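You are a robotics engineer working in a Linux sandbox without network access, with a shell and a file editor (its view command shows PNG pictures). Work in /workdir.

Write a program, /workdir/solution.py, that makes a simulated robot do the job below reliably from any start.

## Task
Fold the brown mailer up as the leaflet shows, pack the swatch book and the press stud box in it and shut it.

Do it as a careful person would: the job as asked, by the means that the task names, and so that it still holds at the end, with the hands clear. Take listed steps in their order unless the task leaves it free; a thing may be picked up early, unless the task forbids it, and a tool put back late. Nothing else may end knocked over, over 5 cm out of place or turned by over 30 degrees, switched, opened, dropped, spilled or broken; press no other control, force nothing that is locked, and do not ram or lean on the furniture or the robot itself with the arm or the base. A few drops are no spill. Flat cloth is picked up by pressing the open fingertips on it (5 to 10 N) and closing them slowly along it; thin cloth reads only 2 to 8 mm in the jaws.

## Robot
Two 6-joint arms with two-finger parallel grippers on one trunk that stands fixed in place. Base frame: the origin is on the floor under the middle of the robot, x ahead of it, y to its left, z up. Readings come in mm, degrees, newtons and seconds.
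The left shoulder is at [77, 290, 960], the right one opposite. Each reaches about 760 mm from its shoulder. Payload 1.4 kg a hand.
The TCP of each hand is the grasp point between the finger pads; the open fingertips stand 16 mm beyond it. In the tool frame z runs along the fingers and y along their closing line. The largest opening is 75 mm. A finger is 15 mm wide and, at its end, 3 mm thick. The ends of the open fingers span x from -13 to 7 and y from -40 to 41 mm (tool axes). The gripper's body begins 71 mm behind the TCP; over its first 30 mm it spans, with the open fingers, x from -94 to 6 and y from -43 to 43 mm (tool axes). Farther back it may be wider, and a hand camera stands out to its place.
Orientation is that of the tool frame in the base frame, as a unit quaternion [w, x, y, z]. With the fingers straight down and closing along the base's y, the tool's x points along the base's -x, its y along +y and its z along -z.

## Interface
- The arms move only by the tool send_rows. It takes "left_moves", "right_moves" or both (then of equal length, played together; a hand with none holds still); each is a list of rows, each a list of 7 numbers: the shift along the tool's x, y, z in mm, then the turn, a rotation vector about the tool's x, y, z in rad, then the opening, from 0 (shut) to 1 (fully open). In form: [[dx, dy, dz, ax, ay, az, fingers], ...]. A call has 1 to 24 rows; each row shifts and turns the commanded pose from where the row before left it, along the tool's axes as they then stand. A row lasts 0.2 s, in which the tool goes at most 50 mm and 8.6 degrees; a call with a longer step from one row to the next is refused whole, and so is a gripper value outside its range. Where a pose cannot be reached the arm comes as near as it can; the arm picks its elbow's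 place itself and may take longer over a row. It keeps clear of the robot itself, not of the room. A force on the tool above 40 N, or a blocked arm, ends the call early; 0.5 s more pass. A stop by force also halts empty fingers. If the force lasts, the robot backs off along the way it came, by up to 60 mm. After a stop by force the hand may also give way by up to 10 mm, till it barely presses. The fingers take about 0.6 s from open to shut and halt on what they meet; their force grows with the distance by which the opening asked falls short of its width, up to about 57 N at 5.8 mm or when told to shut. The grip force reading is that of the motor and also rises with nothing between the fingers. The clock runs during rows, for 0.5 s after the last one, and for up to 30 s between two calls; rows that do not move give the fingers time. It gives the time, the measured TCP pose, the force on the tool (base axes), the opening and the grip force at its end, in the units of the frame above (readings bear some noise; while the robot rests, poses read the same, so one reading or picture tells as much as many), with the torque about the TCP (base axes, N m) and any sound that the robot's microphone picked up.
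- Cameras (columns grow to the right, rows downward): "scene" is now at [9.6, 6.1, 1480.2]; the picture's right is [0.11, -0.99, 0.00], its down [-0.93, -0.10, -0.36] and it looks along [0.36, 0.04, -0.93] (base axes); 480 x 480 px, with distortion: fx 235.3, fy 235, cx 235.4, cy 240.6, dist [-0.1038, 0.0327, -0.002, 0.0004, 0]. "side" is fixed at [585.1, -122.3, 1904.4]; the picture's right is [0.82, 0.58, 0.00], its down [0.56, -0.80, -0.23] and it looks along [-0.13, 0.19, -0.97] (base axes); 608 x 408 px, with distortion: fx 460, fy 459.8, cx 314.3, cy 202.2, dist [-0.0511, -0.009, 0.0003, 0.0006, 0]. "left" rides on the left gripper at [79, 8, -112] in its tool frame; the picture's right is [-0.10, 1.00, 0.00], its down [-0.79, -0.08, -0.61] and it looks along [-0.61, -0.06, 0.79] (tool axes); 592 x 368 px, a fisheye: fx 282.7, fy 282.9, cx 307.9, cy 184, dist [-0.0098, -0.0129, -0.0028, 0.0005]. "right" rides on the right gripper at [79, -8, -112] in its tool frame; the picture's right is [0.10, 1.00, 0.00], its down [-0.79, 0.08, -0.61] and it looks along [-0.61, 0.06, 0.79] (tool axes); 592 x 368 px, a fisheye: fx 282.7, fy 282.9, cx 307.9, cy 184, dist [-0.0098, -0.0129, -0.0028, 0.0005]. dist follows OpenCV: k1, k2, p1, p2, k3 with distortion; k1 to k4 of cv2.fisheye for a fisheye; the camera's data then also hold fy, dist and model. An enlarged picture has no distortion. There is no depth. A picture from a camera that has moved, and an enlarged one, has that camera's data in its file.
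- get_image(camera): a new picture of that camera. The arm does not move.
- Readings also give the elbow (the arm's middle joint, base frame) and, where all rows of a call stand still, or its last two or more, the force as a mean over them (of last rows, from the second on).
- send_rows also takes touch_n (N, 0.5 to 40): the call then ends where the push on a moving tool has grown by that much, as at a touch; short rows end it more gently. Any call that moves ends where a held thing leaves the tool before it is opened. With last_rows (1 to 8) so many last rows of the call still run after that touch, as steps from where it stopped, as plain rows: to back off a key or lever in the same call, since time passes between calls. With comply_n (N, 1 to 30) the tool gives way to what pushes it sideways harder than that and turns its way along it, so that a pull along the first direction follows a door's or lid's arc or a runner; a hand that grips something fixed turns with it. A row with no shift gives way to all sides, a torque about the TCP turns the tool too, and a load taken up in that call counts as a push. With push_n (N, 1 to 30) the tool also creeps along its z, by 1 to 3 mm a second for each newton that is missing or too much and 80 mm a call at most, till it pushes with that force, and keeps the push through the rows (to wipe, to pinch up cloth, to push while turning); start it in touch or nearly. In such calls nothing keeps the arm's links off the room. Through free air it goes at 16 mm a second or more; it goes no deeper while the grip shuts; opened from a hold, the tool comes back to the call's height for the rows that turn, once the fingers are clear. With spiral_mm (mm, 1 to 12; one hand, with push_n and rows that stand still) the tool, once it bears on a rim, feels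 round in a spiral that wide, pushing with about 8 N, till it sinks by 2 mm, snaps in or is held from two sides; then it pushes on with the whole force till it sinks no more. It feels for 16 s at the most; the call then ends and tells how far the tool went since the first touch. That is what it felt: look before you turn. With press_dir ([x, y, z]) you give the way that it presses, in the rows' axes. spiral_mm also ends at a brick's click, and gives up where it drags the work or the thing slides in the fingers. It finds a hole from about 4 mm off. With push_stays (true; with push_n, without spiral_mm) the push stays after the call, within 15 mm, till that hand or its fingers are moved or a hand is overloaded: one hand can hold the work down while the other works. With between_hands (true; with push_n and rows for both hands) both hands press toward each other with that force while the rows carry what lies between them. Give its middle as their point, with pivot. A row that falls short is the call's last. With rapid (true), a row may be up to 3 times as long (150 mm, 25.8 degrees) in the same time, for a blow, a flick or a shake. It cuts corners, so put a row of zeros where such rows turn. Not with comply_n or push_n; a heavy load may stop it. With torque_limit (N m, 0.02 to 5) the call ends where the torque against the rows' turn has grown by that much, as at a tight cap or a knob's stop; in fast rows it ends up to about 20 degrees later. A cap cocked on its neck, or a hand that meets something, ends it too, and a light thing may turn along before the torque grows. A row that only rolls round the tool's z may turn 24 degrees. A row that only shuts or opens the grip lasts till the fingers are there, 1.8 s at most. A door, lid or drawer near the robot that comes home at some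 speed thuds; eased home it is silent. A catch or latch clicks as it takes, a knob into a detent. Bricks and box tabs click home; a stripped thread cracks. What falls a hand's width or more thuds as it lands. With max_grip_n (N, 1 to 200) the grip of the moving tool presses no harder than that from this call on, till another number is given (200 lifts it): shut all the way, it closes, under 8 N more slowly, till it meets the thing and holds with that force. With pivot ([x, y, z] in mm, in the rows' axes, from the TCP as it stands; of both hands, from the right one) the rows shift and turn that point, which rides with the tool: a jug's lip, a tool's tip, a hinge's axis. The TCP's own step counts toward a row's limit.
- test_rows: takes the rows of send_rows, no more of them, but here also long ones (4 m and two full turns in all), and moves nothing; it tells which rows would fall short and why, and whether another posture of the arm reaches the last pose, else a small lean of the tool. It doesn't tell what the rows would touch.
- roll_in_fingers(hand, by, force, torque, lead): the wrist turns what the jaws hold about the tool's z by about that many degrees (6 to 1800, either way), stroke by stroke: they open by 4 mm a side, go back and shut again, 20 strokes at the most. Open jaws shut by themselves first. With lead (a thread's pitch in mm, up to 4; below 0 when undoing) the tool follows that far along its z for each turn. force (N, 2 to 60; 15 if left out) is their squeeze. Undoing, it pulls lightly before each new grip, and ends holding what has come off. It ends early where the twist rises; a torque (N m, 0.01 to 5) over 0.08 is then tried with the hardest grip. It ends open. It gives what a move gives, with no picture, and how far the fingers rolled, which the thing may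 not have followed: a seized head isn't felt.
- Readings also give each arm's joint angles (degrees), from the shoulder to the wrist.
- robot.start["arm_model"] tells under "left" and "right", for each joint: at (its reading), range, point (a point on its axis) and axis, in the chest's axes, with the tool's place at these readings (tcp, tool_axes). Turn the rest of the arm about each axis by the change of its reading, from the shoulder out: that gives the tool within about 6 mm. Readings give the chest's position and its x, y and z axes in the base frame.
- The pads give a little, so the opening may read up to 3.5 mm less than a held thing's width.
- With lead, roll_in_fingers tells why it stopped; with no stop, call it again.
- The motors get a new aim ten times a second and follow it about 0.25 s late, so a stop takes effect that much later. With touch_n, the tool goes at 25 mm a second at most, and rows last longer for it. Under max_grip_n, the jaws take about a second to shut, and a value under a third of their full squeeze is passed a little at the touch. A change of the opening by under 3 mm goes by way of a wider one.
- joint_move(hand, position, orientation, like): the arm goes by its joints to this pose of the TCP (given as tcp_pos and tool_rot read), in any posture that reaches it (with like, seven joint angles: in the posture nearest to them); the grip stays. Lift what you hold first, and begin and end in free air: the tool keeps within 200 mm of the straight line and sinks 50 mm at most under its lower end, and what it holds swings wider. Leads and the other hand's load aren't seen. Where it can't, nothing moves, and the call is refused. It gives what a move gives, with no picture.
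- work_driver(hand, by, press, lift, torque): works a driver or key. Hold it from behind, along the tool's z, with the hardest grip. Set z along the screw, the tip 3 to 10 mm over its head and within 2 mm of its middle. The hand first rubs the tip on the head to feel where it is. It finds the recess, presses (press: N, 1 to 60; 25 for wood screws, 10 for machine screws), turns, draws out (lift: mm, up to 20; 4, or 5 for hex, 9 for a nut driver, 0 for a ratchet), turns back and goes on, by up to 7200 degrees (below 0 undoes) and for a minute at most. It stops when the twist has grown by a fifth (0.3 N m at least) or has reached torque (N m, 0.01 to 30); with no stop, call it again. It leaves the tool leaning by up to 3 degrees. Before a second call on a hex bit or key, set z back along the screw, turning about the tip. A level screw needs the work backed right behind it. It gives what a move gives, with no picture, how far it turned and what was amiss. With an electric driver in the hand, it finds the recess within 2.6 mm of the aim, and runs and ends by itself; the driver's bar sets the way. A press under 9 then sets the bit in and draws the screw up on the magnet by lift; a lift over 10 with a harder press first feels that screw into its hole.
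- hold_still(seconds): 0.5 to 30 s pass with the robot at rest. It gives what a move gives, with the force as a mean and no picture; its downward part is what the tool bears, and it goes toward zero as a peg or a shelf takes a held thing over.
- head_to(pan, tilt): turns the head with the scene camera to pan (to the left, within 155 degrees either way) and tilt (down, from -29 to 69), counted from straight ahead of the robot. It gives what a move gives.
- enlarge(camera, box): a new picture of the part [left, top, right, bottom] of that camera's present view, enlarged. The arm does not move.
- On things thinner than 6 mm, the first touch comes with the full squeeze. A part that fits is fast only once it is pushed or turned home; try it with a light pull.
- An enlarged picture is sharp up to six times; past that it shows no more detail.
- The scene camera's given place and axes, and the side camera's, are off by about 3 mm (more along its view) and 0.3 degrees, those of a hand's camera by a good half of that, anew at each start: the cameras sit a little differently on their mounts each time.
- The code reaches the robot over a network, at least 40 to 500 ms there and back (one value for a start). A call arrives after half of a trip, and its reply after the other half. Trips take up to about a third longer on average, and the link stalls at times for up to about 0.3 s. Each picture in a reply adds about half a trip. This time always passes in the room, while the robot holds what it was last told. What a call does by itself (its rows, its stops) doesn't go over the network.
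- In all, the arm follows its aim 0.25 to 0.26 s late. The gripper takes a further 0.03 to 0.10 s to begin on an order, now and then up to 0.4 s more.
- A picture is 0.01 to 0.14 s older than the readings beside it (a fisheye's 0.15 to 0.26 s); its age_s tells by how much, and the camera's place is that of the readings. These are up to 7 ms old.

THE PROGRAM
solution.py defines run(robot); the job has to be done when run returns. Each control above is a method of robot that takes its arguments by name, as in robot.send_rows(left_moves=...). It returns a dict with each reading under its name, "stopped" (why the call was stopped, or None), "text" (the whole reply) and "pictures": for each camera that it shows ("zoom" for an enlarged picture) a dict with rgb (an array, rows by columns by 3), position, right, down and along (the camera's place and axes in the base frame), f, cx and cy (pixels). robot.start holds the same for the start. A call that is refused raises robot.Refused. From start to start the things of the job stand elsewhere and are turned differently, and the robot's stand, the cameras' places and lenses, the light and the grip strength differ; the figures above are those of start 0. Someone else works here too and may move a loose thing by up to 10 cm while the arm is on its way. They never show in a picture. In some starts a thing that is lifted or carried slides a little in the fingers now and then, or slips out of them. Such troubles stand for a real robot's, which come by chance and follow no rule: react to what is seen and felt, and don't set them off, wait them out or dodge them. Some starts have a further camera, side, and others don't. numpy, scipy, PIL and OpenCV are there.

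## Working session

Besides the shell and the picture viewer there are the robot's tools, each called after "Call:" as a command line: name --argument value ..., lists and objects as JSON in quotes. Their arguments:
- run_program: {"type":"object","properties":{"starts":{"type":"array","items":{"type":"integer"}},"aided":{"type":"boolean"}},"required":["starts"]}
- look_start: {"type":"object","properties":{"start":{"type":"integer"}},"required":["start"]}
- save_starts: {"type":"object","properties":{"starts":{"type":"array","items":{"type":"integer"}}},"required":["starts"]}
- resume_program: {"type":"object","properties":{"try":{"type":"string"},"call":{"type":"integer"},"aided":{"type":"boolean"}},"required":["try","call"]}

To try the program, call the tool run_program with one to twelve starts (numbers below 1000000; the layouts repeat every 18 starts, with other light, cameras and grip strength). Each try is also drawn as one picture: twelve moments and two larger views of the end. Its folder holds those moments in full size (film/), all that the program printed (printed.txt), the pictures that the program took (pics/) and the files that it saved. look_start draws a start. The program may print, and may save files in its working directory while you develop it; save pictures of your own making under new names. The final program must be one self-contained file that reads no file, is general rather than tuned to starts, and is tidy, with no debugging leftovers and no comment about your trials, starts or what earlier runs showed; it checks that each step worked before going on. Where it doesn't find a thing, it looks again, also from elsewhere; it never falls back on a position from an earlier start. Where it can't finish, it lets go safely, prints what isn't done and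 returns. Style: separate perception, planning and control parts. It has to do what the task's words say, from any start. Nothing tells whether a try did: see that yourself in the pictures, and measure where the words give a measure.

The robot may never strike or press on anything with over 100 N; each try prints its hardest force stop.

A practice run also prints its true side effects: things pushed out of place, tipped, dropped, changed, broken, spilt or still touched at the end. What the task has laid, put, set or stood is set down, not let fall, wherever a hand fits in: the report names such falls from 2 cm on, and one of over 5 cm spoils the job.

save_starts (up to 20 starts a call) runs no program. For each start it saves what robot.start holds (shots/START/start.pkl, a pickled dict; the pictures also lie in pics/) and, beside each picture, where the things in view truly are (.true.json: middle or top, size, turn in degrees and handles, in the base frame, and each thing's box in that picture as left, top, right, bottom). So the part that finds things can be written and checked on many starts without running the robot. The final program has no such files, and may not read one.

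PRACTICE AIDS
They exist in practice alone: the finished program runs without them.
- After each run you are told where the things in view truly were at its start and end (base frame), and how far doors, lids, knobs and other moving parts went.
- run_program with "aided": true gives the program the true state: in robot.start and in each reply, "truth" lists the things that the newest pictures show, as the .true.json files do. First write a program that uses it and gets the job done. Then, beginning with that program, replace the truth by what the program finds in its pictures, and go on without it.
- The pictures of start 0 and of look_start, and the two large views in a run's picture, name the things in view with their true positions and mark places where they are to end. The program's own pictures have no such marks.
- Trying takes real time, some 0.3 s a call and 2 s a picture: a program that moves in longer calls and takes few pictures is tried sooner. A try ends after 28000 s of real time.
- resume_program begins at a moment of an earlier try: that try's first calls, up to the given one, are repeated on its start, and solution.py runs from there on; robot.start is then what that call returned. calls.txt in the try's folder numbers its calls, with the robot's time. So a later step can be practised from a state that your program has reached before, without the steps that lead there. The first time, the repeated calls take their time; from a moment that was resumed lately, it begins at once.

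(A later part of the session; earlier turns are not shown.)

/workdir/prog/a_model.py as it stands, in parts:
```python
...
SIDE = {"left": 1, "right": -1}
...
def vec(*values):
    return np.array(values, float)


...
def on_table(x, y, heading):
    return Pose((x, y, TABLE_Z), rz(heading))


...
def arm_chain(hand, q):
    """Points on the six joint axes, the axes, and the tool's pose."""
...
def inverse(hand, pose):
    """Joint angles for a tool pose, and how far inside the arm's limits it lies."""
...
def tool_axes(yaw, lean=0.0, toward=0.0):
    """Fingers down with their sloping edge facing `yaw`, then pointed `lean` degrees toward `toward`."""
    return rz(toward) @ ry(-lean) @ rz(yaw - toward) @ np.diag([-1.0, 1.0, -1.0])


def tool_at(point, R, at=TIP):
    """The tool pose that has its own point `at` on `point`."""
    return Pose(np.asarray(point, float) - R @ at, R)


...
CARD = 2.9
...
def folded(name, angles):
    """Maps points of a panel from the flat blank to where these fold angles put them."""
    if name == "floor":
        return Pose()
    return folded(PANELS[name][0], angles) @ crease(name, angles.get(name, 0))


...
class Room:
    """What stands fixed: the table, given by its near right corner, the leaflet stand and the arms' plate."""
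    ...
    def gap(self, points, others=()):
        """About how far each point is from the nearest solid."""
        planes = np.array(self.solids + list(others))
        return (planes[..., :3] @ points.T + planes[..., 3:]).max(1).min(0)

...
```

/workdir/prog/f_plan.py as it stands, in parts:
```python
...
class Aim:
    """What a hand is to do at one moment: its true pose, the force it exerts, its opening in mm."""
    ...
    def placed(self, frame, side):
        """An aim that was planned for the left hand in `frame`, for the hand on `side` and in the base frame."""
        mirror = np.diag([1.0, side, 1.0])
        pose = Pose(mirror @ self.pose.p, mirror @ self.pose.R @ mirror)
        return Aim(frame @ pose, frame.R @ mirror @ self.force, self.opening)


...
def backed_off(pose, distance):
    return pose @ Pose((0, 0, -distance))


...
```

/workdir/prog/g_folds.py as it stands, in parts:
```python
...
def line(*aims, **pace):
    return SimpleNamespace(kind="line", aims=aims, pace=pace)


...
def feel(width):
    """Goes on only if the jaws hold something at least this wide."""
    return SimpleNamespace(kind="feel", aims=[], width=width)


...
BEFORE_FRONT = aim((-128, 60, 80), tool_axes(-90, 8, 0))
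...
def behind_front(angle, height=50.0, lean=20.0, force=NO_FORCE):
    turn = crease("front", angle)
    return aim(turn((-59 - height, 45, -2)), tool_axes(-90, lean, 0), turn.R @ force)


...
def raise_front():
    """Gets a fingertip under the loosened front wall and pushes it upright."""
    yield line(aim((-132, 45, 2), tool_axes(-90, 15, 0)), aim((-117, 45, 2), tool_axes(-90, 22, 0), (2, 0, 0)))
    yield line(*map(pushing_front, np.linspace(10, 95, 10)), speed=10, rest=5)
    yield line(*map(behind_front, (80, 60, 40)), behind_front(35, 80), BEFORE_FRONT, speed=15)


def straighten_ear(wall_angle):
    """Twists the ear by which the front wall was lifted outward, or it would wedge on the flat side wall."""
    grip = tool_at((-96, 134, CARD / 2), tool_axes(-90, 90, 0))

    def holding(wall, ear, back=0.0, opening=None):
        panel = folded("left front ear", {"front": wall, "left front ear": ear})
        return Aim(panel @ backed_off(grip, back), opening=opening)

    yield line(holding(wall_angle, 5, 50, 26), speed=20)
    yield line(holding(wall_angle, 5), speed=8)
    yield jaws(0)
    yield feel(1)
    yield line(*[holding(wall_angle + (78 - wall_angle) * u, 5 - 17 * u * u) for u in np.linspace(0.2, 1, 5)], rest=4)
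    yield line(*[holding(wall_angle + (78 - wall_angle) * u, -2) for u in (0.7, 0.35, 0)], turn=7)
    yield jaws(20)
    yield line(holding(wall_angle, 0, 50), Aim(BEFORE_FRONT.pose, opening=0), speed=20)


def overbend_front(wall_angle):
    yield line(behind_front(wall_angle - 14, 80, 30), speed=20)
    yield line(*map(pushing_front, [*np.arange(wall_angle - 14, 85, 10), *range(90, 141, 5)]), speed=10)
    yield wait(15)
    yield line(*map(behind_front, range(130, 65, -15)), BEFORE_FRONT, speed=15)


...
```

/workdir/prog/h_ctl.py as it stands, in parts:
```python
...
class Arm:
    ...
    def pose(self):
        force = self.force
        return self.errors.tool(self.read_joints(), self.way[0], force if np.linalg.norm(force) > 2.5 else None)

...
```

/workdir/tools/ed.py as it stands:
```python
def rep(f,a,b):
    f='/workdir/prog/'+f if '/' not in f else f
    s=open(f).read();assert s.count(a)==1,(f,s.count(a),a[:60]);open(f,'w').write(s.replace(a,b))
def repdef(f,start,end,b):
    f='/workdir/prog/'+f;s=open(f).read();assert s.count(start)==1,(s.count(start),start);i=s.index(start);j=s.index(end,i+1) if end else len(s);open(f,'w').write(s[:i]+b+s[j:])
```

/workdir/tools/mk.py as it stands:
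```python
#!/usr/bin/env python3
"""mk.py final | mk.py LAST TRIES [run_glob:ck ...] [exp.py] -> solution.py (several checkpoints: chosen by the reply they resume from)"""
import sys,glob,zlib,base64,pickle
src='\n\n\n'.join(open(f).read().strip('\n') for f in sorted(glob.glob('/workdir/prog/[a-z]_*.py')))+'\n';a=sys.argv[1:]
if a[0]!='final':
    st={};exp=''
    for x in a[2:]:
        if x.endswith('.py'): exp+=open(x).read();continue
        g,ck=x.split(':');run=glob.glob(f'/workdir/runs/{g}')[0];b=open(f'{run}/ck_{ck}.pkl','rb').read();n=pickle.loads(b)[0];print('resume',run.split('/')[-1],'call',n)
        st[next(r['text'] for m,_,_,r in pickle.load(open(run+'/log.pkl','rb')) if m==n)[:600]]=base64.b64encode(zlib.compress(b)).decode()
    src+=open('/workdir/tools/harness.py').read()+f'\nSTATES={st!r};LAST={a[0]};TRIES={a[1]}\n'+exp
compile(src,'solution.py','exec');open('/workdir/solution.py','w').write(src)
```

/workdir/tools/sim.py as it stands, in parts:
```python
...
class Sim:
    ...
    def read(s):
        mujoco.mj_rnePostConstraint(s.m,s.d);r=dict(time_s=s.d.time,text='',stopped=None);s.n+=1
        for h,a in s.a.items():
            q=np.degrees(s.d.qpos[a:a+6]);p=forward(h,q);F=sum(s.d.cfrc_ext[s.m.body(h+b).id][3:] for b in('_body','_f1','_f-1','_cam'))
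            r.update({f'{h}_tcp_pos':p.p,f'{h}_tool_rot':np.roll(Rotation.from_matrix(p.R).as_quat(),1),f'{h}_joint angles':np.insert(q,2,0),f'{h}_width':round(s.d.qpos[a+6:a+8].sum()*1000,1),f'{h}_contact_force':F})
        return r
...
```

```bash
cd /workdir && grep -n "^ARM_PLATE" -A2 prog/a_model.py; cat > /tmp/t.py <<'E'
exec(open('/workdir/tools/plib.py').read())
room=Room(vec(200,-400),None)
def parts(hand,pose):
    joints, axes, _ = arm_chain(hand, inverse(hand, pose)[0])
    c = np.r_[pose([(-25, 0, -85), (-65, 0, -85), (-44, 0, -150), (83, 0, -120)]),[joints[4] + 70 * SIDE[hand] * axes[4], joints[3], (joints[3] + joints[2]) / 2]]
    g=room.gap(c) - (45, 45, 38, 28, 36, 42, 38);return g.round(),c[g.argmin()].round()
for M in(on_table(405,-6,5),on_table(392,0,0),on_table(405,-60,0)):
  for F in (36,46):
    for nm,st in(('se',straighten_ear(F)),('ob',overbend_front(F)),('rf',raise_front())):
        r=[(parts('right',a.placed(M,-1).pose),i) for i,s in enumerate(st) for a in s.aims];b=min(r,key=lambda x:x[0][0].min());print(M.p[:2],F,nm,b[1],*b[0],sorted({(i,int(p[0].min())) for p,i in r if p[0].min()<5}))
E
python3 /tmp/t.py
```

```text
399:ARM_PLATE = block((-200, -450, 850), (170, 450, 890))
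400-LEAFLET_EDGE = vec(140, 0, 280)
401-LEAFLET = np.array([(x, y, z) for x, z in ((-100, -200), (193, -200), (193, 280), (140, 280)) for y in (0, 420)], float)
[405.  -6.] 36 se 0 [-10. -16. -39.  -7.  11.  29. 157.] [ 150. -119.  889.] [(0, -39), (1, -18), (4, 1), (5, -17), (7, -38)]
[405.  -6.] 36 ob 0 [  7.   4. -16.  16.  19.  65. 171.] [188. -26. 912.] [(0, -16)]
[405.  -6.] 36 rf 2 [ 31.  28.  14.  46.  45.  96. 188.] [222. -23. 940.] []
[405.  -6.] 46 se 0 [ 11.   5.  -5.  20.  43.  67. 182.] [ 178. -116.  923.] [(0, -5), (7, -5)]
[405.  -6.] 46 ob 0 [ 13.  10.  -3.  22.  32.  78. 179.] [194. -25. 925.] [(0, -3)]
[405.  -6.] 46 rf 2 [ 31.  28.  14.  46.  45.  96. 188.] [222. -23. 940.] []
[392.   0.] 36 se 7 [-34. -34. -38. -45.  -3.  38. 161.] [ 153. -217.  873.] [(0, -39), (1, -40), (4, -21), (4, 2), (5, -39), (5, -3), (7, -45)]
[392.   0.] 36 ob 0 [ -8.  -8. -16.  -8.  13.  67. 168.] [175.  -1. 912.] [(0, -16), (1, 4)]
[392.   0.] 36 rf 1 [ 25.  25.   4.  27.  29.  69. 168.] [212.  -1. 914.] [(1, 4)]
[392.   0.] 46 se 1 [ 23.  20. -17.  22.   5.  33. 156.] [191. -90. 887.] [(0, -15), (1, -17), (4, 1), (5, -16), (7, -16)]
[392.   0.] 46 ob 0 [ -2.  -2.  -3.  -3.  27.  79. 177.] [180.  -1. 925.] [(0, -3), (1, 4)]
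[392.   0.] 46 rf 1 [ 25.  25.   4.  27.  29.  69. 168.] [212.  -1. 914.] [(1, 4)]
[405. -60.] 36 se 0 [-21. -23. -39. -26.   8.  31. 160.] [ 141. -150.  889.] [(0, -39), (1, -27), (4, -8), (5, -26), (7, -38)]
[405. -60.] 36 ob 0 [  5.   5. -16.   5.  18.  66. 175.] [188. -61. 912.] [(0, -16)]
[405. -60.] 36 rf 2 [ 29.  29.  14.  34.  48.  96. 192.] [222. -61. 940.] []
[405. -60.] 46 se 7 [  0.   0.  -5.  -7.  42.  69. 184.] [ 191. -277.  902.] [(0, -5), (1, -4), (5, -3), (7, -7)]
[405. -60.] 46 ob 0 [ 11.  11.  -3.  10.  31.  78. 183.] [193. -61. 925.] [(0, -3)]
[405. -60.] 46 rf 2 [ 29.  29.  14.  34.  48.  96. 192.] [222. -61. 940.] []
```

```bash
cd /workdir && cat > /tmp/p.py <<'E'
exec(open('/workdir/tools/ed.py').read())
repdef('g_folds.py','def straighten_ear(wall_angle):','def overbend_front(','''def straighten_ear(wall_angle):
    """Twists the ear by which the front wall was lifted outward, or it would wedge on the flat side wall."""
    def holding(wall, ear, opening=None, back=0.0):
        panel, steep = (folded("left front ear", {"front": a, "left front ear": ear}) for a in (wall, max(wall, 64)))
        pose = tool_at(panel((-96, 134, CARD / 2)), steep.R @ tool_axes(-90, 90, 0))
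        return Aim(backed_off(pose, back), opening=opening)

    yield line(holding(wall_angle, 5, 36, 50), speed=20)
    yield line(holding(wall_angle, 5), speed=8)
    yield line(holding(max(wall_angle, 50), 5, 14), holding(max(wall_angle, 58), 5, 0), rest=4)
    yield feel(1)
    yield line(holding(70, 2), holding(78, -12), rest=4)
    yield line(holding(64, -2))
    yield line(holding(wall_angle, 0, 30), rest=2)
    yield line(holding(wall_angle, 0, 30, 50), Aim(BEFORE_FRONT.pose, opening=0), speed=20)


''')
rep('g_folds.py','behind_front(wall_angle - 14, 80, 30)','behind_front(wall_angle - 14, 75, 15)')
E
python3 /tmp/p.py; python3 /tmp/t.py | cut -c1-120 | grep -v rf; python3 tools/mk.py 10 3; cp prog/* bak/prog_063/
```

```text
[405.  -6.] 36 se 7 [ 45.  41.  29.  56.  69. 110. 204.] [ 230. -112.  957.] []
[405.  -6.] 36 ob 1 [ 39.  36.  18.  52.  47.  64. 167.] [226. -23. 910.] []
[405.  -6.] 46 se 7 [ 49.  46.  34.  60.  74. 115. 207.] [ 234. -111.  962.] []
[405.  -6.] 46 ob 1 [ 41.  37.  18.  52.  46.  70. 171.] [226. -23. 916.] []
[392.   0.] 36 se 0 [ 22.  19.  30.  32.  65. 112. 205.] [234. -69. 899.] []
[392.   0.] 36 ob 1 [ 24.  24.   4.  27.  30.  65. 165.] [212.  -1. 910.] [(1, 4)]
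[392.   0.] 46 se 0 [ 26.  23.  35.  36.  70. 117. 207.] [238. -69. 903.] []
[392.   0.] 46 ob 1 [ 26.  26.   4.  27.  28.  71. 169.] [212.  -1. 916.] [(1, 4)]
[405. -60.] 36 se 7 [ 35.  35.  29.  37.  69. 110. 205.] [ 221. -150.  957.] []
[405. -60.] 36 ob 1 [ 37.  37.  17.  40.  50.  65. 172.] [225. -61. 910.] []
[405. -60.] 46 se 7 [ 39.  39.  34.  41.  74. 115. 207.] [ 226. -150.  962.] []
[405. -60.] 46 ob 1 [ 39.  39.  17.  40.  49.  70. 175.] [225. -61. 916.] []
```

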